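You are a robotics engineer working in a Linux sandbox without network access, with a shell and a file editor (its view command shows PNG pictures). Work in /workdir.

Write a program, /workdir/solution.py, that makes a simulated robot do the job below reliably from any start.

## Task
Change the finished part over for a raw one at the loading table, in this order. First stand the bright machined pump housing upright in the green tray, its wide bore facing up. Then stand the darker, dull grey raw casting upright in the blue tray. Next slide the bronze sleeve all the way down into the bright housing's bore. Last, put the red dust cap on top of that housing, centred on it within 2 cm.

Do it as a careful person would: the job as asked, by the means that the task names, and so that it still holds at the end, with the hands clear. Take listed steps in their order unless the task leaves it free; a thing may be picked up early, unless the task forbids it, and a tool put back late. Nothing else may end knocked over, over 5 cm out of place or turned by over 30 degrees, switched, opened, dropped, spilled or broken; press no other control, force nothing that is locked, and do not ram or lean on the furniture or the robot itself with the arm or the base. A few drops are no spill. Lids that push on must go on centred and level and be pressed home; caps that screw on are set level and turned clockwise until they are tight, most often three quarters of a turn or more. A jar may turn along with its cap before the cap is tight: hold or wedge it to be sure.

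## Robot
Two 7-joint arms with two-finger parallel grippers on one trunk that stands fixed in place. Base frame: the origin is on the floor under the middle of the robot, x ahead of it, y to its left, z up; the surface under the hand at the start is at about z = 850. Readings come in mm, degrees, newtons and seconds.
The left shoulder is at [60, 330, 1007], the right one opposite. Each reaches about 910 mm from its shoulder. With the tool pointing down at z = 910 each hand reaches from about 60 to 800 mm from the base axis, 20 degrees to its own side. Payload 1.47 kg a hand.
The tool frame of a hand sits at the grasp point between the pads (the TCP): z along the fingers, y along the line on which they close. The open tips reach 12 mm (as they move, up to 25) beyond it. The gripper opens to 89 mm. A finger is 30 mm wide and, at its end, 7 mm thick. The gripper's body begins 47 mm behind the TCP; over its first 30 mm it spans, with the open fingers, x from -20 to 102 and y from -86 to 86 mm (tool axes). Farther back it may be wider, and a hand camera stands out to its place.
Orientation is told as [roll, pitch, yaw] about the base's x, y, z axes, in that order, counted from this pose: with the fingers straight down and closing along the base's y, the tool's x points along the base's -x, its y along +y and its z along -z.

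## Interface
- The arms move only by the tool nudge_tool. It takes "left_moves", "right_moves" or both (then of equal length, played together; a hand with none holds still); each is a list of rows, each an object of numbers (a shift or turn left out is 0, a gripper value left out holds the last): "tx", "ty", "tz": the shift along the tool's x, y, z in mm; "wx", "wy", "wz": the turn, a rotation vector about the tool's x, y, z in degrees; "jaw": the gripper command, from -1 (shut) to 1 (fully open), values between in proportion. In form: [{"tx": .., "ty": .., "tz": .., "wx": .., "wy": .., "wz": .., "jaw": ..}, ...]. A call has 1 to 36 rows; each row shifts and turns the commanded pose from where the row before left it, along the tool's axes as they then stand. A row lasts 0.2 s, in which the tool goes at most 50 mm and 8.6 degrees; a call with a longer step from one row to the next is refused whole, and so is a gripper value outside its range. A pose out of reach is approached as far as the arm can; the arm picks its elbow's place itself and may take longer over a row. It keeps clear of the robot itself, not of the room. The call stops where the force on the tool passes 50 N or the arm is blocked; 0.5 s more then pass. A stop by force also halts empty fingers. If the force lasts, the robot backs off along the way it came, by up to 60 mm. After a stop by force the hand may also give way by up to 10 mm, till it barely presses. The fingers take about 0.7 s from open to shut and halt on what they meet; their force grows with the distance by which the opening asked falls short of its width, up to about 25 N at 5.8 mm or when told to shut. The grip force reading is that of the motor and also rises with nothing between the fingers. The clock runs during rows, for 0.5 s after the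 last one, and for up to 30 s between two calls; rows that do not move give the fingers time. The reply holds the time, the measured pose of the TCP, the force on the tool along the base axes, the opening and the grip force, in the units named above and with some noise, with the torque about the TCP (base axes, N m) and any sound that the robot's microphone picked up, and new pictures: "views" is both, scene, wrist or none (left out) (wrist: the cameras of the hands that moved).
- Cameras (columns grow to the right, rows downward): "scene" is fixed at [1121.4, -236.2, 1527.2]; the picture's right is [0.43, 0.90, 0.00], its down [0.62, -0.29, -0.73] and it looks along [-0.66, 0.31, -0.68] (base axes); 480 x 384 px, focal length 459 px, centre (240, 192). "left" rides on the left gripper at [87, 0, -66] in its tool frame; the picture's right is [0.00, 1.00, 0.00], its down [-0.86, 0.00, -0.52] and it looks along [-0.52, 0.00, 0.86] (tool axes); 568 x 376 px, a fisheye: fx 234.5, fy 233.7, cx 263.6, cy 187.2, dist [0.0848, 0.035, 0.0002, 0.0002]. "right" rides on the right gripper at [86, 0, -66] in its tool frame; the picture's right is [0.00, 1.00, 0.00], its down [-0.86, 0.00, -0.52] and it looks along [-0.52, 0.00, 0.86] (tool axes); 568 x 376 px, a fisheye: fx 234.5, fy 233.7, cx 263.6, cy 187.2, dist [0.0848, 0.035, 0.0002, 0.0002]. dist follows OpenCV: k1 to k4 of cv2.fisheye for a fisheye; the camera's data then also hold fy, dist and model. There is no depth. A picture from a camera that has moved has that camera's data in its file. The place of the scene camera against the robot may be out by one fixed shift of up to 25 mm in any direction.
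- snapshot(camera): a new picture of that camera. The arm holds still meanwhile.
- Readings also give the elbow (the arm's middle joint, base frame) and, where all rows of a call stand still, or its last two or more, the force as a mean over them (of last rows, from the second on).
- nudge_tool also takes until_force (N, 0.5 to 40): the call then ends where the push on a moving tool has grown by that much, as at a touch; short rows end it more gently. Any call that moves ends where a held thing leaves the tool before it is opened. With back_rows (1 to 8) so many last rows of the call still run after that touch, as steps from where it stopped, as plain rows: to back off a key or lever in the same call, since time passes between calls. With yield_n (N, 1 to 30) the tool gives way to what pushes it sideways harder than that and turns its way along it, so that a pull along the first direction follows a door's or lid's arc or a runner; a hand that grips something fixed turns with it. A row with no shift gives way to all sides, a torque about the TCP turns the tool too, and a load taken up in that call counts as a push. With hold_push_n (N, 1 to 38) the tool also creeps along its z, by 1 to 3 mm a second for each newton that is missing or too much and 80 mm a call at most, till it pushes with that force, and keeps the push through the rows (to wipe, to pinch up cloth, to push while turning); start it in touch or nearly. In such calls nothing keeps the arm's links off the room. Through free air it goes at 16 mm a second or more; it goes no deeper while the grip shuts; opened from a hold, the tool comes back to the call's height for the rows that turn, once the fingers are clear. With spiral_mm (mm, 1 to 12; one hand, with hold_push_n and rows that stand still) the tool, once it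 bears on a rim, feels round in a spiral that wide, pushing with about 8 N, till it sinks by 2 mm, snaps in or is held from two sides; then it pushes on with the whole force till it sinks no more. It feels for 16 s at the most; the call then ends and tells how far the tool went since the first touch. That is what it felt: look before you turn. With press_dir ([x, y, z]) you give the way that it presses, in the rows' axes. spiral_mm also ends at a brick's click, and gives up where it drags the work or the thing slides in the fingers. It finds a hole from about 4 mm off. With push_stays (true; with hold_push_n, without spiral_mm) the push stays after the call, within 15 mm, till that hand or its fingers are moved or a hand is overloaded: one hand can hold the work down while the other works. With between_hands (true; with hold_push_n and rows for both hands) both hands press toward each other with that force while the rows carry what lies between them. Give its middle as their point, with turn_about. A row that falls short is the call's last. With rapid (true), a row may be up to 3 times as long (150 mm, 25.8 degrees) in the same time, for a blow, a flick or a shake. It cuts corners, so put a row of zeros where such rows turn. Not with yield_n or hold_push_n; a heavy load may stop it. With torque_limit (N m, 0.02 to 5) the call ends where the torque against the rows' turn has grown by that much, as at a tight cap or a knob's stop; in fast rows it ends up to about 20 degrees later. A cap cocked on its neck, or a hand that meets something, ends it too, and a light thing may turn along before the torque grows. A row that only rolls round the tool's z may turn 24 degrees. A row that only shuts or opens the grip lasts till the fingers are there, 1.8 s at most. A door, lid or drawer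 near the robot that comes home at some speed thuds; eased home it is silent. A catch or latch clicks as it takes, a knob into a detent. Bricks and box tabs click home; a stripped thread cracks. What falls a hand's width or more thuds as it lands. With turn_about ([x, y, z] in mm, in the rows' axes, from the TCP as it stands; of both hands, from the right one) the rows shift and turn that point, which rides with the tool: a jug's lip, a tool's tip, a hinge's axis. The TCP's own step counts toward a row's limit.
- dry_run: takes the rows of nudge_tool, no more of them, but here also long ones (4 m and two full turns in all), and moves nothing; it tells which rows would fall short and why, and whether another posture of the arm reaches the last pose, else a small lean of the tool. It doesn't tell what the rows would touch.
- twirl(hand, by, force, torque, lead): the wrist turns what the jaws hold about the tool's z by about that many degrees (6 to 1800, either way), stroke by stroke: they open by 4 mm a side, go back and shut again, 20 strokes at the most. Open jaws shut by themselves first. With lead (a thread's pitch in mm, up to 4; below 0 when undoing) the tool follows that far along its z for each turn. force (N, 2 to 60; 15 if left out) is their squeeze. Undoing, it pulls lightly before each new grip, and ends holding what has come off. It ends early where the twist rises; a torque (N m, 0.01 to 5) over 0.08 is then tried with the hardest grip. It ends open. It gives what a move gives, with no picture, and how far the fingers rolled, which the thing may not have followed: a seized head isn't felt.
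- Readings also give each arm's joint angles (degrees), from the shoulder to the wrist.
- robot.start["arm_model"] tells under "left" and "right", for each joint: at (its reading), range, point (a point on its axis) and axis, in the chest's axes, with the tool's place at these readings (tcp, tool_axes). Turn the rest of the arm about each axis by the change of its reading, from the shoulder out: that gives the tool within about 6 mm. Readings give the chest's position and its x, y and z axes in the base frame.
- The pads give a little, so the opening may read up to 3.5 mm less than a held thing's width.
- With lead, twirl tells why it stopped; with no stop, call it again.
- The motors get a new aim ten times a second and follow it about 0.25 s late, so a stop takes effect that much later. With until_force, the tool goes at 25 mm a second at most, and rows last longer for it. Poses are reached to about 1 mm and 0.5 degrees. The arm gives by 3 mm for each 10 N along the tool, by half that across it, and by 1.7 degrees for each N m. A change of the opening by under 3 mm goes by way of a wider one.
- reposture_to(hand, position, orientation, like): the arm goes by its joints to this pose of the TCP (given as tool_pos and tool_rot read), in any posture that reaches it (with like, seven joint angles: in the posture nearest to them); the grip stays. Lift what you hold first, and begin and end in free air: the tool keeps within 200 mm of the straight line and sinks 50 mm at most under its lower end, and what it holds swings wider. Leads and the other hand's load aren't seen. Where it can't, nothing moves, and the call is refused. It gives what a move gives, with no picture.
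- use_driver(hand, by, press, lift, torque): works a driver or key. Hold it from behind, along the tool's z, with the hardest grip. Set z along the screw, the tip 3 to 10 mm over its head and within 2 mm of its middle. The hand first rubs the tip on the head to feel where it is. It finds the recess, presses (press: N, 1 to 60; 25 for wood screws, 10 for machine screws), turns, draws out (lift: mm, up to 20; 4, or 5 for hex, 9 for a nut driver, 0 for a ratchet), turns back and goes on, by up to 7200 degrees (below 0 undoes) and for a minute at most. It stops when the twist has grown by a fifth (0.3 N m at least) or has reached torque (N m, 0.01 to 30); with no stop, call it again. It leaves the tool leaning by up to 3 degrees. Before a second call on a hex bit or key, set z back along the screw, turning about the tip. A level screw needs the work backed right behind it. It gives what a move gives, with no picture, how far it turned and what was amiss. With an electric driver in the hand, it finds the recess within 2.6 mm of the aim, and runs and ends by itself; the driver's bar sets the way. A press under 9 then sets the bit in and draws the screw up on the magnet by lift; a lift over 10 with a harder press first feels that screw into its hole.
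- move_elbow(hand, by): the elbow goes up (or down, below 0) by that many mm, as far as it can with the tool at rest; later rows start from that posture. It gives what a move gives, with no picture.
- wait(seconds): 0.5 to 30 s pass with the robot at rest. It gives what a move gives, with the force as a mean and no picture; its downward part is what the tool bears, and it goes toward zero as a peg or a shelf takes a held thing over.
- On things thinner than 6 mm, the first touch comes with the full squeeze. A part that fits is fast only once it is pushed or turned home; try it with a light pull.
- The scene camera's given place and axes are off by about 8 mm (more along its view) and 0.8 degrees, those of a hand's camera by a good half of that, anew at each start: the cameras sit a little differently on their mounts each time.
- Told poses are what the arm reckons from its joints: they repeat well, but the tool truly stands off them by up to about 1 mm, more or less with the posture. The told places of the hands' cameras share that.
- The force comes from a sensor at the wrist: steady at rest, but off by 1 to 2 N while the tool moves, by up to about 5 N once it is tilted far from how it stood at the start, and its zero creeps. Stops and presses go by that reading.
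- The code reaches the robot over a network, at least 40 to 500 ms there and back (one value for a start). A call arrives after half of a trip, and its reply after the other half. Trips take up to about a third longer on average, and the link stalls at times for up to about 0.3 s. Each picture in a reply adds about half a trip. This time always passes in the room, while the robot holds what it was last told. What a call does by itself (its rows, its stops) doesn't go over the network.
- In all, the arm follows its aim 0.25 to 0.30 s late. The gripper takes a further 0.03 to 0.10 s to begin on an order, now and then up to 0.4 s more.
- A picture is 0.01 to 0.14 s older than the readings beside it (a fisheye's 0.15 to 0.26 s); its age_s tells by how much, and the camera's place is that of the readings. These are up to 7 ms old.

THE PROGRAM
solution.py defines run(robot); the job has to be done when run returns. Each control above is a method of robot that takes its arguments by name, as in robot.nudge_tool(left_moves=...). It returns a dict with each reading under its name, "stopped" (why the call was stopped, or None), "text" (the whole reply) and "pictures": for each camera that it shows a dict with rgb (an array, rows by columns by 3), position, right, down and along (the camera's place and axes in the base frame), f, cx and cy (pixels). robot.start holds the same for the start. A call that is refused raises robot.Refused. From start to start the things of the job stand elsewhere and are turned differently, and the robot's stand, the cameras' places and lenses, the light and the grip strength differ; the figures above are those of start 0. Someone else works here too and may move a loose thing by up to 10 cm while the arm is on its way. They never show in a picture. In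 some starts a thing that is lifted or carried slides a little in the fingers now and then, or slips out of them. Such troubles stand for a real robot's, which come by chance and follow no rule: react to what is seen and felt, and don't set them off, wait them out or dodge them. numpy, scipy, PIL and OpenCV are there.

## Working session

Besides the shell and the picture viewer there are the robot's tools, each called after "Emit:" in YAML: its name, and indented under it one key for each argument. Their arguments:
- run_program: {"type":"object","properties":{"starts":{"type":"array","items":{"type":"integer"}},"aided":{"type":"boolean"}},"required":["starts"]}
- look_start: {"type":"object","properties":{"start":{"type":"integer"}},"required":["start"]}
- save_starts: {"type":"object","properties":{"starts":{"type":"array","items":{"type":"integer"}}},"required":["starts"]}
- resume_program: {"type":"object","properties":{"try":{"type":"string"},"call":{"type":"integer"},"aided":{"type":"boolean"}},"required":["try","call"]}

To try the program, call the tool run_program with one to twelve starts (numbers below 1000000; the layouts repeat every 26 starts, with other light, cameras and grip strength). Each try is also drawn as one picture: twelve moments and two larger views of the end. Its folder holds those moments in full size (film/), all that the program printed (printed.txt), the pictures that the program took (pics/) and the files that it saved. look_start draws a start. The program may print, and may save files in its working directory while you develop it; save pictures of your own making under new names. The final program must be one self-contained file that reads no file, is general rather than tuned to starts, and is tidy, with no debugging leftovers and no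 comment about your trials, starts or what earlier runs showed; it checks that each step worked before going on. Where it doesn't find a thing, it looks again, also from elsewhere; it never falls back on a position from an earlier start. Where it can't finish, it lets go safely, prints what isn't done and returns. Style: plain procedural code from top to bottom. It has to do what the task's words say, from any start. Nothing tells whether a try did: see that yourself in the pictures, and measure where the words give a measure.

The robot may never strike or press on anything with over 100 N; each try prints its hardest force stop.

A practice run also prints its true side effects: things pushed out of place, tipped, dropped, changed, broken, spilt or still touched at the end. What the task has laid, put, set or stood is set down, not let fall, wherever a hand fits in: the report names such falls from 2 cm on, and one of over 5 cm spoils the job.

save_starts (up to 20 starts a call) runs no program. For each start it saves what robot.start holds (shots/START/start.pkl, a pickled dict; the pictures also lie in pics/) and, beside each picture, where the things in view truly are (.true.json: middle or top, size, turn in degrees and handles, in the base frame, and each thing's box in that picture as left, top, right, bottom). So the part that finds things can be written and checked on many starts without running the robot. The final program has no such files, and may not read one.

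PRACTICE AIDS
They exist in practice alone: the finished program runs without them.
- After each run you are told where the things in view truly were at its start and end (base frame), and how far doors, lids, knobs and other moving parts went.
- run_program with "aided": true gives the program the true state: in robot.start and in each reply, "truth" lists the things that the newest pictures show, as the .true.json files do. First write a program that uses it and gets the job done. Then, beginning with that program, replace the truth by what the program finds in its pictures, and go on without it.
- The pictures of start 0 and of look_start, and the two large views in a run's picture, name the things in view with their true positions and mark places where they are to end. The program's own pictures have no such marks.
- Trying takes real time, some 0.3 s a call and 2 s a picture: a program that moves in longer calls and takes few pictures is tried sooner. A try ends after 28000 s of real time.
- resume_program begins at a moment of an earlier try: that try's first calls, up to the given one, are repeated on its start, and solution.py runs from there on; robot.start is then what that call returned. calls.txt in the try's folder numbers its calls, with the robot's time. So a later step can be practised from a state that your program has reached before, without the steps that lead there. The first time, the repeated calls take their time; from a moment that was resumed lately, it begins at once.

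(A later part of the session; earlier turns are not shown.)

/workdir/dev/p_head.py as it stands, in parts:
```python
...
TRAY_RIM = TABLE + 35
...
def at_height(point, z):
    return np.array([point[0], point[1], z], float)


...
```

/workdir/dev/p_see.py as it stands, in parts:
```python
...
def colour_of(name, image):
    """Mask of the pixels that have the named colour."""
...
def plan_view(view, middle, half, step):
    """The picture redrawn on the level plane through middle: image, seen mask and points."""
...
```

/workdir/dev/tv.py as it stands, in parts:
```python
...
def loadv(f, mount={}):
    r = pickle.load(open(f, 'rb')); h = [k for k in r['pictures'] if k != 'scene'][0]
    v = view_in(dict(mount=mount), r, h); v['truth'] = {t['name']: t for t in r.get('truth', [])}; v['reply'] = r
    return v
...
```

```bash
cd /workdir/dev; ls -la; cat p_head.py; cat p_see.py
```

```text
total 23636
drwxr-xr-x 2 agent agent    4096 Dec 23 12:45 .
drwxr-xr-x 7 agent agent    4096 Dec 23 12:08 ..
-rw-r--r-- 1 agent agent 1284748 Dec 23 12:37 a.png
-rw-r--r-- 1 agent agent    1369 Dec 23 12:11 cam.py
-rw-r--r-- 1 agent agent    1749 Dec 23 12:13 kin.py
-rw-r--r-- 1 agent agent    3138 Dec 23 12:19 lib.py
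-rw-r--r-- 1 agent agent 2690375 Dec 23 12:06 m_left_0.png
-rw-r--r-- 1 agent agent 2648464 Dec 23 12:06 m_left_1.png
-rw-r--r-- 1 agent agent 2413157 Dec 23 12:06 m_left_2.png
-rw-r--r-- 1 agent agent 2653125 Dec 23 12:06 m_right_0.png
-rw-r--r-- 1 agent agent 2600345 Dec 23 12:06 m_right_1.png
-rw-r--r-- 1 agent agent 2477595 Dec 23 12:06 m_right_2.png
-rw-r--r-- 1 agent agent 2506258 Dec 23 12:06 m_scene_0.png
-rw-r--r-- 1 agent agent 2495532 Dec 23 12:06 m_scene_1.png
-rw-r--r-- 1 agent agent 2322857 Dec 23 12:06 m_scene_2.png
-rw-r--r-- 1 agent agent     728 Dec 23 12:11 mk.py
-rw-r--r-- 1 agent agent     507 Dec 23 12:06 mont.py
-rw-r--r-- 1 agent agent    1411 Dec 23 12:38 p_collect.py
-rw-r--r-- 1 agent agent    1971 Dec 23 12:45 p_head.py
-rw-r--r-- 1 agent agent    1866 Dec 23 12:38 p_log.py
-rw-r--r-- 1 agent agent    6159 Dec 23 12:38 p_move.py
-rw-r--r-- 1 agent agent   14673 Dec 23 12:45 p_see.py
-rw-r--r-- 1 agent agent     660 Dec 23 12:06 summ.py
-rw-r--r-- 1 agent agent     411 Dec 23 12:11 t1.py
-rw-r--r-- 1 agent agent    2516 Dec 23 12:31 t2.py
-rw-r--r-- 1 agent agent     610 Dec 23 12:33 t3.py
-rw-r--r-- 1 agent agent    1699 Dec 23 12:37 t4.py
-rw-r--r-- 1 agent agent    1805 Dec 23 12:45 t5.py
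-rw-r--r-- 1 agent agent     773 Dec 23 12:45 tv.py
"""Change the finished pump housing over for a raw casting, then fit its sleeve and dust cap.

Lengths are in mm, angles in degrees, forces in N, all in the base frame unless said otherwise.
A hand's attitude is (heading, lean, roll): the heading is where the tool's x axis (the camera's
side) points, the lean tips the fingers toward that side, and the roll is about that axis.
"""
import cv2
import numpy as np
from scipy.optimize import least_squares
from scipy.spatial.transform import Rotation

TABLE = 850.0
TRAY_FLOOR = TABLE + 4
TRAY_RIM = TABLE + 35
TRAY_HALF = np.array([142.5, 150.0])
TRAY_WALL = 8.0

# rim: height of the round face that is looked for; circles: radii of its edges;
# spread: radius that holds the whole thing, bosses included.
THINGS = {
    'housing': dict(rim=88.0, height=88.0, circles=(37.5, 48.0), spread=64.0),
    'casting': dict(rim=88.0, height=88.0, circles=(34.2, 48.0), spread=64.0),
    'sleeve': dict(rim=54.0, height=54.0, circles=(32.7, 37.0), spread=37.0),
    'cap': dict(rim=11.0, height=32.0, circles=(44.0,), spread=44.0),
}
LUGS = np.array([35.0, 120.0, 208.0, 240.0, 305.0])
WORK_MIDDLE = np.array([560.0, 0.0])
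WORK_HALF = 520.0

SHOULDER = {'left': np.array([60.0, 330.0, 1007.0]), 'right': np.array([60.0, -330.0, 1007.0])}
OTHER = {'left': 'right', 'right': 'left'}
CAMERA = np.array([86.3, 0.0, -65.7])
SIGHT = np.array([-0.45, 0.0, 0.893])
CLEAR = TABLE + 160
UP = np.array([0.0, 0.0, 1.0])


def wrap(angle):
    return (angle + 180.0) % 360.0 - 180.0


def unit(angle):
    angle = np.radians(angle)
    return np.stack([np.cos(angle), np.sin(angle), np.zeros_like(angle)], -1)


def bearing(vector):
    return np.degrees(np.arctan2(vector[1], vector[0]))


def flat(vector):
    return float(np.hypot(vector[0], vector[1]))


def at_height(point, z):
    return np.array([point[0], point[1], z], float)


def turned(rotation_vector):
    return Rotation.from_rotvec(rotation_vector, degrees=True).as_matrix()


# ---------------------------------------------------------------- pictures

def project(view, points):
    """Pixels at which a hand camera's view shows these points."""
    local = (np.asarray(points, float) - view['position']) @ view['axes']
    off_axis = np.hypot(local[..., 0], local[..., 1]) + 1e-9
    angle = np.arctan2(off_axis, local[..., 2])
    bent = angle * np.polyval([*view['dist'][::-1], 1.0], angle * angle) / off_axis
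    return view['centre'] + view['focal'] * local[..., :2] * bent[..., None]


def sample(image, pixels):
    pixels = np.asarray(pixels, np.float32)
    rows = pixels.reshape(-1, pixels.shape[-2], 2)
    values = cv2.remap(image, rows[..., 0], rows[..., 1], cv2.INTER_LINEAR,
                       borderMode=cv2.BORDER_REPLICATE)
    return values.reshape(pixels.shape[:-1] + image.shape[2:])


def clear_of_hand(view, pixels):
    """Which pixels lie inside the picture and are not covered by the camera's own hand."""
    rows, columns = view['free'].shape
    inside = (pixels > 2).all(-1) & (pixels[..., 0] < columns - 3) & (pixels[..., 1] < rows - 3)
    return inside & (sample(view['free'], pixels) > 0.99)


def tip_reach(opening):
    """How far the fingertips stand beyond the TCP; their links swing forward as they shut."""
    return np.sqrt(55.0 ** 2 - (opening / 2 - 9.0) ** 2) - 30.0


def free_pixels(view, tcp, axes, opening):
    """Mask of the picture that is 0 where fingers, gripper or the lens's dark edge are."""
    free = np.zeros(view['image'].shape[:2], np.uint8)
    cv2.circle(free, tuple(int(c) for c in view['centre']), int(1.25 * view['focal'][0]), 1, -1)
    tip, inner = tip_reach(opening), opening / 2 - 2
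    for side in (-1, 1):
        pad = [(tip + 2, inner, inner + 12), (tip - 30, inner, inner + 18)]
        links = [(tip - 30, inner, inner + 18), (-50, min(inner, 10), 86)]
        for ends in (pad, links):
            corners = np.array([(x, side * y, z) for z, *span in ends for y in span for x in (-18, 18)])
            pixels = project(view, tcp + corners @ axes.T)
            cv2.fillConvexPoly(free, cv2.convexHull(pixels.astype(np.int32)), 0)
    free[int(project(view, tcp + axes @ [32.0, 0.0, -45.0])[1]):] = 0
    return free.astype(np.float32)


def white_balanced(rgb):
    """The picture as floats, with the colour cast taken out by its bright grey parts."""
    image = rgb.astype(np.float32)
    pixels = image[::3, ::3].reshape(-1, 3)
    high, low = pixels.max(1), pixels.min(1)
    grey = pixels[(low > 60) & (high < 250) & (high - low < 0.3 * high)]
    if len(grey) > 200:
        image /= np.median(grey / grey.mean(1, keepdims=True), axis=0).astype(np.float32)
    return image


def colour_of(name, image):
    """Mask of the pixels that have the named colour."""
    red, green, blue = np.moveaxis(image + 4.0, -1, 0)
    if name == 'blue':
        return (blue > 1.5 * red) & (blue > 1.2 * green) & (blue > 30)
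    if name == 'green':
        return (green > 1.3 * red) & (green > 1.15 * blue) & (green > 25)
    if name == 'cap':
        return (red > 1.6 * green) & (green < 1.35 * blue) & (red > 45)
    if name == 'sleeve':
        return (red > 1.45 * blue) & (green > 1.15 * blue) & (red > 1.03 * green) & (red < 2.3 * green)
    return np.maximum.reduce([red, green, blue]) < 1.35 * np.minimum.reduce([red, green, blue])


def plan_view(view, middle, half, step):
    """The picture redrawn on the level plane through middle: image, seen mask and points."""
    ticks = np.arange(-half, half + step / 2, step)
    x, y = np.meshgrid(middle[0] + ticks, middle[1] + ticks)
    points = np.stack([x, y, np.full_like(x, middle[2])], -1)
    pixels = project(view, points)
    return sample(view['image'], pixels), clear_of_hand(view, pixels), points


def ring_kernel(radius, size, harmonic):
    y, x = np.mgrid[-size:size + 1, -size:size + 1]
    weight = np.exp(-0.5 * ((np.hypot(x, y) - radius) / 0.6) ** 2)
    return weight * np.exp(1j * harmonic * np.arctan2(y, x)) / weight.sum()


def ring_scores(view, name, middle, half, step):
    """For each point of a level plane, how well the thing's round face fits with its centre there."""
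    image, seen, points = plan_view(view, middle, half + 50, step)
    shade = np.sqrt(cv2.GaussianBlur(image, (0, 0), 0.7) + 4)
    gx, gy = (cv2.Sobel(shade, cv2.CV_32F, *order, scale=1 / 8) for order in ((1, 0), (0, 1)))
    strength = (gx * gx + gy * gy).sum(-1) + (0.12 * step) ** 2
    field = ((gx + 1j * gy) ** 2).sum(-1) / strength * seen
    circles = THINGS[name]['circles']
    size = int(circles[-1] / step) + 3
    fits = []
    for radius in circles:
        kernel = ring_kernel(radius / step, size, 2)
        fits.append(cv2.filter2D(field.real.astype(np.float32), -1, kernel.real)
                    + cv2.filter2D(field.imag.astype(np.float32), -1, kernel.imag))
    face = np.mean(circles) if len(circles) > 1 else 0.75 * circles[0]
    colour = cv2.filter2D((colour_of(name, image) & seen).astype(np.float32), -1,
                          ring_kernel(face / step, size, 0).real)
    scores = (np.mean(fits, 0) + np.min(fits, 0)) / 2 * np.clip(colour / 0.6, 0, 1)
    scores[np.abs(points - middle).max(-1) > half] = 0
    return scores, points


def best_ring(view, name, middle, half, step):
    scores, points = ring_scores(view, name, middle, half, step)
    best = np.unravel_index(scores.argmax(), scores.shape)
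    return float(scores[best]), points[best]


def mounted(view, mount):
    """The view with its camera's place and axes put right by a shift and a turn of the mount."""
    position, axes = view['told']
    return dict(view, position=position + axes @ mount[:3], axes=axes @ turned(mount[3:]))


def upright_frame(axis):
    """The smallest turn that brings the vertical onto this axis."""
    across = np.cross(UP, axis)
    sine = np.linalg.norm(across)
    return turned(across / max(sine, 1e-9) * np.degrees(np.arctan2(sine, axis[2])))


def circle_points(centre, frame, radius, depth, bearings):
    return centre + (np.reshape(radius, (-1, 1)) * unit(bearings) - np.reshape(depth, (-1, 1)) * UP) @ frame.T


def trace_edges(view, points, onward, span):
    """Find the edge across each point of an outline: its pixel, its normal and whether it shows."""
    pixels = project(view, points)
    tangent = project(view, onward) - pixels
    normal = tangent[:, ::-1] * [1, -1] / (np.linalg.norm(tangent, axis=1, keepdims=True) + 1e-9)
    steps = np.arange(-span - 1, span + 1.01, 0.25)
    profile = sample(view['smooth'], pixels[:, None] + steps[:, None] * normal[:, None])
    slope = np.linalg.norm(profile[:, 4:] - profile[:, :-4], axis=-1)
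    peak = np.clip(slope.argmax(1), 2, slope.shape[1] - 3)
    before, top, after = (slope[np.arange(len(peak)), peak + k] for k in (-2, 0, 2))
    shift = steps[peak + 2] + 0.25 * np.clip((after - before) / (2 * top - before - after + 1e-6), -1, 1)
    shows = (top >= slope.max(1)) & (top > 7) & (np.abs(shift) < span) & clear_of_hand(view, pixels)
    return pixels + shift[:, None] * normal, normal, shows


def face_outline(name):
    """Radius, depth and bearing of points on the edges of a thing's round face."""
    bearings = np.arange(0.0, 360.0, 4.0)
    circles = THINGS[name]['circles']
    return (np.repeat(circles, len(bearings)), np.zeros(len(circles) * len(bearings)),
            np.tile(bearings, len(circles)))


def robust(misses, scale=0.35):
    """Pixel misses with the large ones flattened, so that stray edges have little say."""
    return np.sign(misses) * scale * np.sqrt(np.log1p((misses / scale) ** 2))


def fit_face(views, outline, centre, axis=UP, play=(50.0, 0.01, 0.01), spans=(2.5, 1.5, 1.2)):
    """Fit a round outline to the views' edges.

    play tells how far it may move sideways, along its axis and in tilt. Gives the centre, the
    axis and the share of the outline in view that lies on an edge.
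    """
    radius, depth, bearings = outline
    frame = upright_frame(axis)
    ring = np.unique(radius, return_inverse=True)[1]
    slack = np.array([play[0], play[0], play[1], play[2], play[2]] + [0.15] * (ring.max() + 1))

    def model(x, ahead=0.0):
        return circle_points(centre + frame @ x[:3], frame @ turned([x[3], x[4], 0.0]),
                             radius + x[5:][ring], depth, bearings + ahead)

    def misses(x, traces):
        points = model(x)
        return np.concatenate([((project(view, points) - pixels) * normal).sum(1)[shows]
                               for view, (pixels, normal, shows) in zip(views, traces)])

    x, traces = np.zeros(len(slack)), []
    for span in spans:
        traces = [trace_edges(view, model(x), model(x, 0.5), span) for view in views]
        x = least_squares(lambda x: np.append(robust(misses(x, traces)), 0.5 * x / slack), x,
                          x_scale=np.minimum(slack, 1.0), max_nfev=25).x
    in_view = sum(clear_of_hand(view, project(view, model(x))).sum() for view in views)
    share = (np.abs(misses(x, traces)) < 0.6).sum() / max(in_view, 0.4 * len(radius) * len(views))
    return centre + frame @ x[:3], frame @ turned([x[3], x[4], 0.0]) @ UP, float(share)


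def fit_mount(views, name, centres, level):
    """The mount's error that makes one thing's face agree in all views, and the worst view's miss."""
    outline = face_outline(name)
    radius, depth, bearings = outline
    ring = np.unique(radius, return_inverse=True)[1]
    traces = [trace_edges(view, circle_points(centre, np.eye(3), *outline),
                          circle_points(centre, np.eye(3), radius, depth, bearings + 0.5), 1.2)
              for view, centre in zip(views, centres)]
    guess = np.concatenate([np.zeros(6), at_height(np.mean(centres, 0), level), np.zeros(ring.max() + 1)])
    slack = np.array([4, 4, 4, 0.5, 0.5, 0.5, 50, 50, 0.2] + [0.15] * (ring.max() + 1))

    def misses(x):
        points = circle_points(x[6:9], np.eye(3), radius + x[9:][ring], depth, bearings)
        return [((project(mounted(view, x[:6]), points) - pixels) * normal).sum(1)[shows]
                for view, (pixels, normal, shows) in zip(views, traces)]

    x = guess
    for scale in (10.0, 2.0, 0.5):
        x = least_squares(lambda x: np.append(robust(np.concatenate(misses(x)), scale), 2 * (x - guess) / slack),
                          x, max_nfev=30).x
    return x[:6], max(float(np.median(np.abs(miss))) for miss in misses(x))


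def rough_tray(views, colour):
    """Middle of the tray-sized patch of a colour that shows best on the table, or None."""
    best, size = (0.0, None), int(2 * TRAY_HALF[0] / 4)
    for view in views:
        image, seen, points = plan_view(view, at_height(WORK_MIDDLE, TRAY_FLOOR + 12), WORK_HALF + 120, 4.0)
        cover = cv2.blur((colour_of(colour, image) & seen).astype(np.float32), (size, size),
                         borderType=cv2.BORDER_CONSTANT)
        if cover.max() > max(best[0], 0.35):
            best = cover.max(), points[cover > cover.max() - 0.02].mean(0)
    return best[1]


def fit_tray(view, colour, middle):
    """The tray's rim as seen from above it: middle, axes and half sizes, or None."""
    image, seen, points = plan_view(view, at_height(middle, TRAY_RIM), 300, 1.5)
    mask = cv2.morphologyEx((colour_of(colour, image) & seen).astype(np.uint8), cv2.MORPH_OPEN, np.ones((3, 3)))
    contours = cv2.findContours(mask, cv2.RETR_EXTERNAL, cv2.CHAIN_APPROX_NONE)[0]
    if not contours:
        return None
    contour = max(contours, key=cv2.contourArea)
    if cv2.contourArea(contour) * 1.5 ** 2 < TRAY_HALF.prod():
        return None
    columns, rows = contour[:, 0].T
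    bare = cv2.erode(seen.astype(np.uint8), np.ones((7, 7)))[rows, columns] > 0
    rim = points[rows, columns][bare, :2]

    def misses(x, half):
        local = (rim - x[:2]) @ turned([0, 0, x[2]])[:2, :2]
        return (np.abs(local) - half).max(1)

    box_middle, _, box_turn = cv2.minAreaRect(points[rows, columns][:, :2].astype(np.float32))
    best = (0.0, None)
    for turn in (box_turn, box_turn + 90):
        for shift in (0, *(12 * unit(turn + 90.0 * np.arange(4))[:, :2])):
            x = np.append(box_middle + np.zeros(2) + shift, turn)
            for scale in (5.0, 1.5):
                x = least_squares(misses, x, args=(TRAY_HALF - 0.7,), loss='arctan', f_scale=scale, max_nfev=20).x
            on_rim = np.exp(-(misses(x, TRAY_HALF - 0.7) / 2.0) ** 2).sum() * 1.5 / (4 * TRAY_HALF.sum())
            if on_rim > best[0]:
                best = on_rim, x
    if best[0] < 0.35:
        return None
    return dict(middle=at_height(best[1], TRAY_FLOOR), axes=turned([0, 0, best[1][2]]), fit=best[0])


def edge_strength(view, points, onward):
    """How strongly an edge runs along an outline at each of its points, from 0 to 1."""
    pixels = project(view, points)
    tangent = project(view, onward) - pixels
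    tangent /= np.linalg.norm(tangent, axis=-1, keepdims=True) + 1e-9
    across, along = (np.square(sample(view['smooth'], pixels + step) - sample(view['smooth'], pixels - step)).sum(-1)
                     for step in (0.7 * tangent[..., ::-1] * [1, -1], 0.7 * tangent))
    return (across - along) / (across + along + 12.0 ** 2) * clear_of_hand(view, pixels)


def part_turn(views, centre, axis):
    """How a housing or casting is turned about its axis, told by the five lugs on its flange."""
    frame = upright_frame(axis)
    turns = np.arange(0.0, 360.0, 1.0)
    lugs = (turns[:, None] + LUGS)[..., None]
    arc = np.linspace(-45, 45, 7)
    level = np.linspace(-4, 4, 5)

    def lug_edge(ahead):
        return centre + (45.3 * unit(lugs) + 6.0 * unit(lugs + arc + ahead)).reshape(len(turns), -1, 3) @ frame.T

    def plain_edge(ahead):
        return centre + (48.0 * unit(lugs + level + ahead)).reshape(len(turns), -1, 3) @ frame.T

    scores = sum(edge_strength(view, lug_edge(0), lug_edge(1)).mean(1)
                 - edge_strength(view, plain_edge(0), plain_edge(1)).mean(1) for view in views)
    return float(turns[scores.argmax()]), scores


def fin_turn(views, centre):
    """The bearing along which the fin of the dust cap runs."""
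    turns = np.arange(0.0, 180.0, 2.0)
    along, across = unit(turns)[:, None], unit(turns + 90)[:, None]
    top = THINGS['cap']['height'] - THINGS['cap']['rim']
    stations = np.linspace(-16, 16, 9)[None, :, None]
    scores = np.zeros(len(turns))
    for view in views:
        for side in (-3.0, -1.5, 1.5, 3.0):
            for height in (0.0, top - 1.5):
                points = centre + stations * along + side * across + height * UP
                scores += edge_strength(view, points, points + along).mean(1)
    return float(turns[scores.argmax()]), scores
```

```bash
cd /workdir/dev; cat p_move.py; cat p_log.py; cat p_collect.py; cat tv.py; cat t5.py; cat mk.py
```

```text
# ---------------------------------------------------------------- arms

def axes_of(attitude):
    heading, lean, roll = attitude
    return Rotation.from_euler('ZYX', [heading, -lean, roll], degrees=True).as_matrix() @ np.diag([1.0, -1, -1])


def attitude_of(axes):
    heading, pitch, roll = Rotation.from_matrix(axes @ np.diag([1.0, -1, -1])).as_euler('ZYX', degrees=True)
    return np.array([heading, -pitch, roll])


def reading(cell, hand, name):
    return np.array(cell['reply'][hand + '_' + name], float)


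def pose_in(reply, hand):
    turn = Rotation.from_euler('xyz', reply[hand + '_tool_rot'], degrees=True).as_matrix()
    return np.array(reply[hand + '_tool_pos'], float), turn @ np.diag([-1.0, 1, -1])


def tool(cell, hand):
    """The TCP and the tool's axes as last read."""
    return pose_in(cell['reply'], hand)


def outward(hand, point):
    """Bearing of a point from a shoulder: the heading at which the wrist is in mid travel."""
    return bearing(point - SHOULDER[hand])


def reach_to_spare(hand, tcp, axes):
    """How far a pose lies inside the arm's easy range; below 0 it is out of it."""
    along = axes[:, 2]
    flange = tcp - 247.0 * along - SHOULDER[hand]
    offset = flange - (flange @ along) * along
    stretch = np.linalg.norm(flange - 76.0 * offset / np.linalg.norm(offset))
    twist = abs(wrap(bearing(axes[:, 0]) - bearing(flange)))
    return min(643.0 - stretch, stretch - 200.0, 4 * (150.0 - twist))


def nudge(cell, hand, rows, **options):
    """Play rows of any number; gives why they were stopped, or None."""
    for first in range(0, len(rows), 36):
        cell['reply'] = cell['robot'].nudge_tool(**{hand + '_moves': rows[first:first + 36]}, **options)
        if cell['reply']['stopped']:
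            return cell['reply']['stopped']
    return None


def move(cell, hand, poses, pace=40.0, jaw=None, **options):
    """Go through (tcp, axes) poses at pace mm a row, with a soft start and end."""
    knots = []
    for tcp, axes in [tool(cell, hand)] + list(poses):
        attitude = attitude_of(axes)
        attitude[0] = outward(hand, tcp) + wrap(attitude[0] - outward(hand, tcp))
        knots.append(np.append(tcp, attitude))
    knots = np.array(knots)
    legs = np.diff(knots, axis=0)
    durations = np.maximum(np.linalg.norm(legs[:, :3], axis=1) / pace, np.abs(legs[:, 3:]).sum(1) / 8.0)
    times = np.append(0.0, np.cumsum(durations + 1e-6))
    speeds = np.ones(int(np.ceil(times[-1])))
    if len(speeds) > 2 and 'until_force' not in options:
        speeds = np.concatenate([[0.3, 0.7], speeds[2:], [0.7, 0.3]])
    ticks = np.append(0.0, np.cumsum(speeds)) * times[-1] / speeds.sum()
    track = np.array([np.interp(ticks, times, column) for column in knots.T]).T
    rows = []
    for here, there in zip(track, track[1:]):
        axes = axes_of(here[3:])
        turn = Rotation.from_matrix(axes.T @ axes_of(there[3:])).as_rotvec(degrees=True)
        rows.append(dict(zip(('tx', 'ty', 'tz', 'wx', 'wy', 'wz'),
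                             map(float, [*(axes.T @ (there - here)[:3]), *turn]))))
    if jaw is not None:
        rows[0]['jaw'] = jaw_for(jaw)
    return nudge(cell, hand, rows, **options)


def jaw_for(opening):
    return float(np.clip(opening / 44.5 - 1.0, -1.0, 1.0))


def set_jaw(cell, hand, opening):
    """Open or shut the fingers; gives the opening at which they came to rest."""
    nudge(cell, hand, [{'jaw': jaw_for(opening)}, {'tz': 0.0}])
    return float(reading(cell, hand, 'opening'))


def settle(cell, hand, tcp, axes, within=0.5):
    """Trim the pose by small steps till it reads as asked."""
    for _ in range(4):
        now, now_axes = tool(cell, hand)
        turn = Rotation.from_matrix(now_axes.T @ axes).as_rotvec(degrees=True)
        if np.linalg.norm(now - tcp) < within and np.linalg.norm(turn) < within:
            return
        if move(cell, hand, [(tcp, axes)], pace=10.0):
            return


def travel(cell, hand, tcp, axes, jaw=None):
    """Take an empty hand to a pose by way of a height that clears everything on the table."""
    park(cell, OTHER[hand])
    go_over(cell, hand, tcp, axes, jaw)


def go_over(cell, hand, tcp, axes, jaw=None):
    now, now_axes = tool(cell, hand)
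    poses = [(at_height(now, max(now[2], CLEAR)), now_axes), (at_height(tcp, max(tcp[2], CLEAR)), axes), (tcp, axes)]
    stopped = move(cell, hand, poses, jaw=jaw)
    if stopped:
        print('%s arm: %s' % (hand, stopped))
        move(cell, hand, [(tool(cell, hand)[0] + 30 * UP, tool(cell, hand)[1])])


def park(cell, hand):
    """Put a hand beside its shoulder, off the table and out of the other's way."""
    side = np.sign(SHOULDER[hand][1])
    tcp = at_height(SHOULDER[hand] + 330 * unit(45.0 * side), TABLE + 270)
    if np.linalg.norm(tool(cell, hand)[0] - tcp) > 40:
        go_over(cell, hand, tcp, axes_of([45.0 * side, 0, 0]))


def view_in(cell, reply, hand):
    """A hand camera's picture in a reply, with all that is needed to measure in it."""
    picture = reply['pictures'][hand]
    tcp, axes = pose_in(reply, hand)
    image = white_balanced(picture['rgb'])
    view = dict(hand=hand, image=image, smooth=cv2.GaussianBlur(image, (0, 0), 0.7),
                dist=list(picture['dist']), centre=np.array([picture['cx'], picture['cy']]),
                focal=np.array([picture['f'], picture['fy']]),
                told=(tcp + axes @ CAMERA, np.array([picture[k] for k in ('right', 'down', 'along')]).T))
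    view = mounted(view, cell['mount'].get(hand, np.zeros(6)))
    view['free'] = free_pixels(view, tcp, axes, reply[hand + '_opening'])
    return view


def look(cell, hand):
    nudge(cell, hand, [{'tz': 0.0}], views='wrist')
    return view_in(cell, cell['reply'], hand)


def viewpoint(hand, target, distance, swing=0.0, leans=(0, 10, 20, 30), aside=0.0):
    """A pose within reach from which the camera looks at the target, or None."""
    for lean in leans:
        axes = axes_of([outward(hand, target) + swing, lean, 0])
        tcp = target - axes @ (CAMERA + distance * SIGHT + [0, aside, 0])
        if reach_to_spare(hand, tcp, axes) > 5:
            return tcp, axes
    return None


import pickle as _pk, time as _tm
np.set_printoptions(suppress=True, precision=1, linewidth=200)
_N = [0]
class _Spy:
    def __init__(self, robot): self._r = robot; self.start = robot.start; self.Refused = robot.Refused; self.n = 0
    def __getattr__(self, name):
        def call(**kw):
            r = getattr(self._r, name)(**kw); self.n += 1
            import sys
            f = sys._getframe(1); st = []
            while f and f.f_code.co_name != 'run': st.append(f.f_code.co_name); f = f.f_back
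            tag = '<'.join(s for s in st if s not in ('nudge', '<lambda>', '<genexpr>'))[:60]
            h = 'left' if 'left_moves' in kw or kw.get('hand') == 'left' else 'right'
            if 'clock' in r:
                p, R = pose_in(r, h)
                open('trace.txt', 'a').write('%d t%.0f %s %s %s %s F%s M%s op%.1f/%.0f el%.0f J%s %s\n' % (self.n, r['clock'], tag, h[0], p, attitude_of(R), r[h + '_contact_force'], r[h + '_moment'], r[h + '_opening'], r[h + '_finger_force'], r[h + '_elbow'][2], np.round(r[h + '_joint angles']).astype(int), ' '.join(l for l in r['text'].split('\n') if ': ' not in l[:26] and 'allow a turn' not in l or 'sound' in l or 'stopped' in l)))
            if r.get('pictures'):
                _pk.dump(dict(r, tag=tag), open('v%03d.pkl' % self.n, 'wb'))
                for t in r.get('truth', []):
                    if t['name'] in ('machined pump housing', 'raw casting', 'bronze sleeve', 'dust cap', 'parts tray'):
                        key = t['name'] + (str(round(t['centre'][1] / 200)) if 'tray' in t['name'] else ''); val = (t['centre'], t.get('yaw'), t.get('tilt'))
                        if _SEEN.get(key) != val: _SEEN[key] = val; open('trace.txt', 'a').write('      TRUE %s %s\n' % (t['name'], val))
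            return r
        return call
_SEEN = {}
_run = run
def run(robot):
    _run(_Spy(robot))


def run(robot):
    cell = dict(robot=robot, reply=robot.start, mount={})
    T = {t['name']: np.array(t.get('centre', t.get('top')), float) for t in robot.start['truth']}
    trays = sorted((np.array(t['centre'], float) for t in robot.start['truth'] if t['name'] == 'parts tray'), key=lambda c: c[1])
    for hand, side, tray, part, thing in (('right', -1, trays[0], 'machined pump housing', 'bronze sleeve'), ('left', 1, trays[-1], 'raw casting', 'dust cap')):
        travel(cell, hand, *viewpoint(hand, np.array([520, 130 * side, TABLE]), 420, leans=(20,)))
        look(cell, hand)
        c = at_height(T[thing], TABLE + (54 if 'sleeve' in thing else 11))
        for d, swing, aside in ((190, 100, 30), (190, 0, -30), (190, -100, 0), (300, -60, 110), (300, 40, -110)):
            travel(cell, hand, *viewpoint(hand, c, d, swing, aside=aside)); look(cell, hand)
        for d, swing, leans in ((150, 0, (20, 10, 0)), (150, 90, (0, 10))):
            travel(cell, hand, *viewpoint(hand, c, d, swing, leans)); look(cell, hand)
        travel(cell, hand, *viewpoint(hand, at_height(tray, TRAY_RIM) - 50 * unit(outward(hand, tray)), 300, leans=(25, 32, 40))); look(cell, hand)
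        c = at_height(T[part], 942)
        travel(cell, hand, *viewpoint(hand, c, 160, 0, (25, 32))); look(cell, hand)
        v = viewpoint(hand, c, 160, 50, (10, 20, 30))
        if v: travel(cell, hand, *v); look(cell, hand)
import pickle, json, sys, time, glob
for f in ('p_head','p_see','p_move'): exec(open('/workdir/dev/%s.py'%f).read())
np.set_printoptions(suppress=True, precision=2, linewidth=200)
FULL = {'housing': 'machined pump housing', 'casting': 'raw casting', 'sleeve': 'bronze sleeve', 'cap': 'dust cap'}
def loadv(f, mount={}):
    r = pickle.load(open(f, 'rb')); h = [k for k in r['pictures'] if k != 'scene'][0]
    v = view_in(dict(mount=mount), r, h); v['truth'] = {t['name']: t for t in r.get('truth', [])}; v['reply'] = r
    return v
def true_face(v, n):
    t = v['truth'].get(FULL[n])
    if t is None: return None
    c = at_height(t['centre'], t['foot_top_z'][0] + THINGS[n]['rim'])
    return c + (3.2 * unit(t['yaw'] + 90 + 15.) if n in ('housing', 'casting') else 0)
from tv import *
for d in sorted(glob.glob('../runs/006_*')):
    F = sorted(glob.glob(d + '/v*.pkl'))
    if not F: continue
    for k, (thing, part, col) in enumerate((('sleeve', 'housing', 'blue'), ('cap', 'casting', 'green'))):
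        V = [loadv(f) for f in F[11 * k:11 * k + 11]]
        C = []; Q = []
        for v in V[1:6]:
            c0 = true_face(v, thing)
            s, c = max((best_ring(v, thing, c0 + dz * UP, 30, 1.0) for dz in range(-24, 25, 6)), key=lambda b: b[0])
            c, a, q = fit_face([v], face_outline(thing), c, play=(50, 8, 1.0)); C.append(c); Q.append(q)
        m, w = fit_mount(V[1:6], thing, C, c0[2])
        print(d[-7:], thing, 'mount', m, 'worst %.2f' % w, np.array(Q))
        if w > 1: continue
        V = [mounted(v, m) for v in V]
        o = []
        for v in V[6:8]:
            c, a, q = fit_face([v], face_outline(thing), true_face(v, thing), play=(50, 5, 3)); o.append('%s %s %.2f' % (c - true_face(v, thing), np.degrees(a[:2]), q))
            if thing == 'cap': o.append('fin %.0f' % (wrap(2 * (fin_turn([v], c)[0] - v['truth']['dust cap']['yaw'])) / 2))
        print('    ', *o)
        r = rough_tray(V[:1], col); t = fit_tray(V[8], col, r); tt = [x for v in V for x in v['reply']['truth'] if x['name'] == col + ' parts tray'][0]['top']
        print('     tray', r - tt, t['middle'] - tt, '%.1f %.2f' % (wrap(2 * bearing(t['axes'][:, 0])) / 2, t['fit']))
        for v in (V[0], *V[8:]):
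            c0 = true_face(v, part); sc = [best_ring(v, n, c0, 30, 1.0)[0] for n in ('housing', 'casting')]
            c, a, q = fit_face([v], face_outline(part), c0); y, s = part_turn([v], c, a)
            print('    ', part, np.array(sc), (c - c0)[:2], '%.2f turn %.0f %.2f/%.2f' % (q, wrap(y), s.max(), s[abs(wrap(np.arange(360) - y)) > 12].max()))
import sys,pickle,cv2,numpy as np
out,cols,scale=sys.argv[1],int(sys.argv[2]),float(sys.argv[3])
ims=[]
for f in sys.argv[4:]:
    if f.endswith('.pkl'):
        r=pickle.load(open(f,'rb')); im=list(r['pictures'].values())[0]['rgb'][:,:,::-1].copy()
    else: im=cv2.imread(f)
    im=cv2.resize(im,None,fx=scale,fy=scale,interpolation=cv2.INTER_CUBIC if scale>1 else cv2.INTER_AREA)
    cv2.putText(im,f.split('/')[-1],(5,18),0,0.5,(0,255,255),1)
    ims.append(im)
H=max(i.shape[0] for i in ims);W=max(i.shape[1] for i in ims)
ims=[np.pad(i,((0,H-i.shape[0]),(0,W-i.shape[1]),(0,0))) for i in ims]
while len(ims)%cols: ims.append(ims[0]*0)
cv2.imwrite(out,np.vstack([np.hstack(ims[i:i+cols]) for i in range(0,len(ims),cols)]))
```

```bash
cd /workdir/dev; ls ../runs; ls ../runs/006_start5; time python t5.py; nproc
```

```text
003_start0
004_start21
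005_start21
006_start16
006_start24
006_start39
006_start47
006_start5
006_start8
calls.txt
film
film.png
pics
printed.txt
solution.py
trace.txt
v003.pkl
v005.pkl
v007.pkl
v009.pkl
v011.pkl
v013.pkl
v015.pkl
v017.pkl
v019.pkl
v021.pkl
v023.pkl
v026.pkl
v028.pkl
v030.pkl
v032.pkl
v034.pkl
v036.pkl
v038.pkl
v040.pkl
v042.pkl
v044.pkl
v046.pkl
start24 sleeve mount [-5.4  -1.16 -2.84 -0.21  0.05  0.37] worst 0.30 [0.88 0.85 0.89 0.88 0.88]
     [-0.27 -0.51 -1.1 ] [0.44 1.77] 0.79 [ 0.05 -0.1   0.33] [ 1.18 -1.39] 0.87
     tray [ 1.  0. 12.] [0.97 0.48 0.  ] 0.0 0.74
     housing [0.69 0.61] [0.1 0.1] 0.73 turn 0 0.46/-0.07
     housing [0.77 0.59] [0.12 0.13] 0.74 turn 0 0.38/-0.20
     housing [0.81 0.58] [-0.07 -0.29] 0.87 turn 0 0.51/-0.19
     housing [0.78 0.43] [ 0.09 -0.26] 0.88 turn 0 0.54/-0.14
start24 cap mount [ 4.02  3.13  9.51 -0.34  0.37  0.02] worst 0.34 [0.92 0.82 1.   0.79 0.84]
     [0.97 0.41 0.57] [-0.01  0.31] 1.00 fin 0 [ 1.01 -0.01  0.72] [-0.61  0.48] 1.00 fin 0
     tray [ 6.56 -4.2  12.  ] [-7.94 -5.44  0.  ] 90.0 0.42
     casting [0.43 0.52] [ 1.91 -0.19] 0.71 turn -1 0.10/-0.09
     casting [0.4  0.71] [ 2.09 -0.11] 0.73 turn 0 0.24/-0.25
     casting [0.39 0.72] [1.63 0.46] 0.77 turn 0 0.58/0.04
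     casting [0.35 0.58] [0.33 0.77] 0.27 turn -87 0.47/0.21
start39 sleeve mount [ 0.98 -2.64  9.34 -0.31 -0.37  0.12] worst 0.31 [0.88 0.88 0.83 0.71 0.73]
     [-0.59 -0.07  0.84] [-1.76 -0.25] 0.85 [-0.36 -0.06 -0.05] [ 0.1  -0.62] 0.76
     tray [ 5.13 -7.67 12.  ] [-1.68  0.45  0.  ] -0.1 0.37
     housing [0.84 0.65] [-0.77 -0.83] 0.88 turn 0 0.33/-0.14
     housing [0.14 0.14] [-2.   -1.99] 0.61 turn -174 0.24/0.23
     housing [0.78 0.59] [-0.67  0.01] 0.81 turn 0 0.58/-0.16
     housing [0.78 0.42] [-0.34  0.  ] 0.82 turn -1 0.58/-0.19
start39 cap mount [ 2.51  3.68  0.74  0.25 -0.19 -0.21] worst 0.22 [0.97 0.92 1.   0.98 0.87]
     [ 0.5  -0.38  0.18] [0.96 0.31] 1.00 fin 1 [-0.23  0.22 -0.18] [ 0.23 -0.02] 1.00 fin -1
     tray [-2.45  2.26 12.  ] [-10.89  -4.32   0.  ] -90.0 0.43
     casting [0.38 0.73] [-0.29  0.75] 0.69 turn -1 0.04/-0.12
     casting [0.41 0.65] [ 0.66 -0.11] 0.73 turn 0 0.37/-0.14
     casting [0.37 0.58] [ 0.25 -0.39] 0.54 turn -34 0.18/0.17
     casting [0.31 0.51] [0.31 0.96] 0.56 turn -53 0.19/0.18
start47 sleeve mount [-0.63  3.81 -2.73 -0.49  0.22  0.22] worst 0.28 [0.85 0.87 0.89 0.88 0.86]
     [-0.4   0.25 -1.02] [-0.52  0.73] 0.68 [-0.05  0.04 -0.28] [ 1.45 -0.55] 0.85
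     tray [-3.15  6.26 12.  ] [-0.45  0.5   0.  ] 0.3 0.76
     housing [0.84 0.6 ] [-0.72  0.1 ] 0.83 turn 0 0.44/-0.01
     housing [0.78 0.63] [-0.33  0.32] 0.78 turn 1 0.42/-0.14
     housing [0.8 0.6] [-0.03  0.14] 0.84 turn 0 0.52/-0.15
     housing [0.76 0.47] [0.07 0.06] 0.82 turn -1 0.57/-0.11
start47 cap mount [-1.5   0.69  8.44 -0.09  0.58  0.02] worst 0.30 [0.99 0.99 0.97 0.96 0.84]
     [0.36 0.02 0.03] [0.21 0.15] 1.00 fin -1 [-0.07  0.26  0.44] [ 0.54 -0.33] 0.96 fin 3
     tray [  3.41 -18.35  12.  ] [-9.71 -4.63  0.  ] -89.9 0.37
     casting [0.47 0.76] [1.52 0.28] 0.82 turn 0 0.32/-0.12
     casting [0.41 0.67] [ 1.45 -0.2 ] 0.73 turn 0 0.36/-0.18
     casting [0.39 0.63] [-0.35  0.01] 0.33 turn -85 0.24/0.07
     casting [0.34 0.53] [-0.64  0.35] 0.26 turn -86 0.43/0.15
_start5 sleeve mount [-1.97 -2.3  -8.05 -0.01 -0.13  0.14] worst 0.43 [0.81 0.89 0.9  0.9  0.79]
     [0.89 0.16 1.  ] [-0.07 -2.12] 0.91 [ 0.51 -0.33 -0.34] [ 0.45 -1.03] 0.82
     tray [ 3.    3.53 12.  ] [0.02 0.49 0.  ] -0.1 0.76
     housing [0.7  0.62] [0.39 0.15] 0.73 turn 0 0.38/-0.09
     housing [0.74 0.56] [0.13 0.18] 0.76 turn -1 0.51/-0.18
     housing [0.81 0.59] [ 0.29 -0.12] 0.87 turn 0 0.55/-0.13
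     housing [0.75 0.38] [ 0.42 -0.25] 0.85 turn -1 0.57/-0.16
_start5 cap mount [ 1.21  2.04  6.49 -0.33  0.27 -0.03] worst 0.23 [1.   0.9  1.   0.97 0.87]
     [ 0.73 -0.28  0.29] [0.26 0.37] 1.00 fin 4 [ 0.22 -0.52  0.  ] [-0.29  0.5 ] 0.96 fin 4
2Traceback (most recent call last):
  File "/workdir/dev/t5.py", line 22, in <module>
    print('     tray', r - tt, t['middle'] - tt, '%.1f %.2f' % (wrap(2 * bearing(t['axes'][:, 0])) / 2, t['fit']))
                               ~^^^^^^^^^^
TypeError: 'NoneType' object is not subscriptable

real	0m8.419s
user	0m8.678s
sys	0m0.208s
```

View /workdir/start0/pics/000_scene.png

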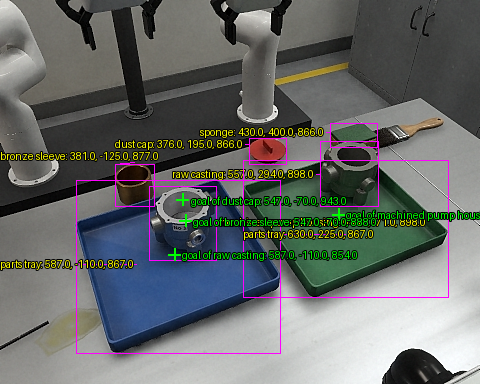

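```bash
cd /workdir/dev; cat > t6.py <<'E'
from tv import *
ims=[]
for d in sorted(glob.glob('../runs/006_*')):
    F = sorted(glob.glob(d + '/v*.pkl'))
    if not F: continue
    v = loadv(F[19])
    tt = [x for x in v['reply']['truth'] if x['name'] == 'green parts tray'][0]['top']
    image, seen, points = plan_view(v, at_height(tt, TRAY_RIM), 240, 1.5)
    m = colour_of('green', image) & seen
    a = np.clip(image*1.5,0,255).astype(np.uint8)[:,:,::-1]
    ims.append(np.vstack([a, np.repeat(m[...,None],3,2).astype(np.uint8)*255]))
cv2.imwrite('a.png', np.hstack(ims))
E
python t6.py
```

```text
(no output)
```

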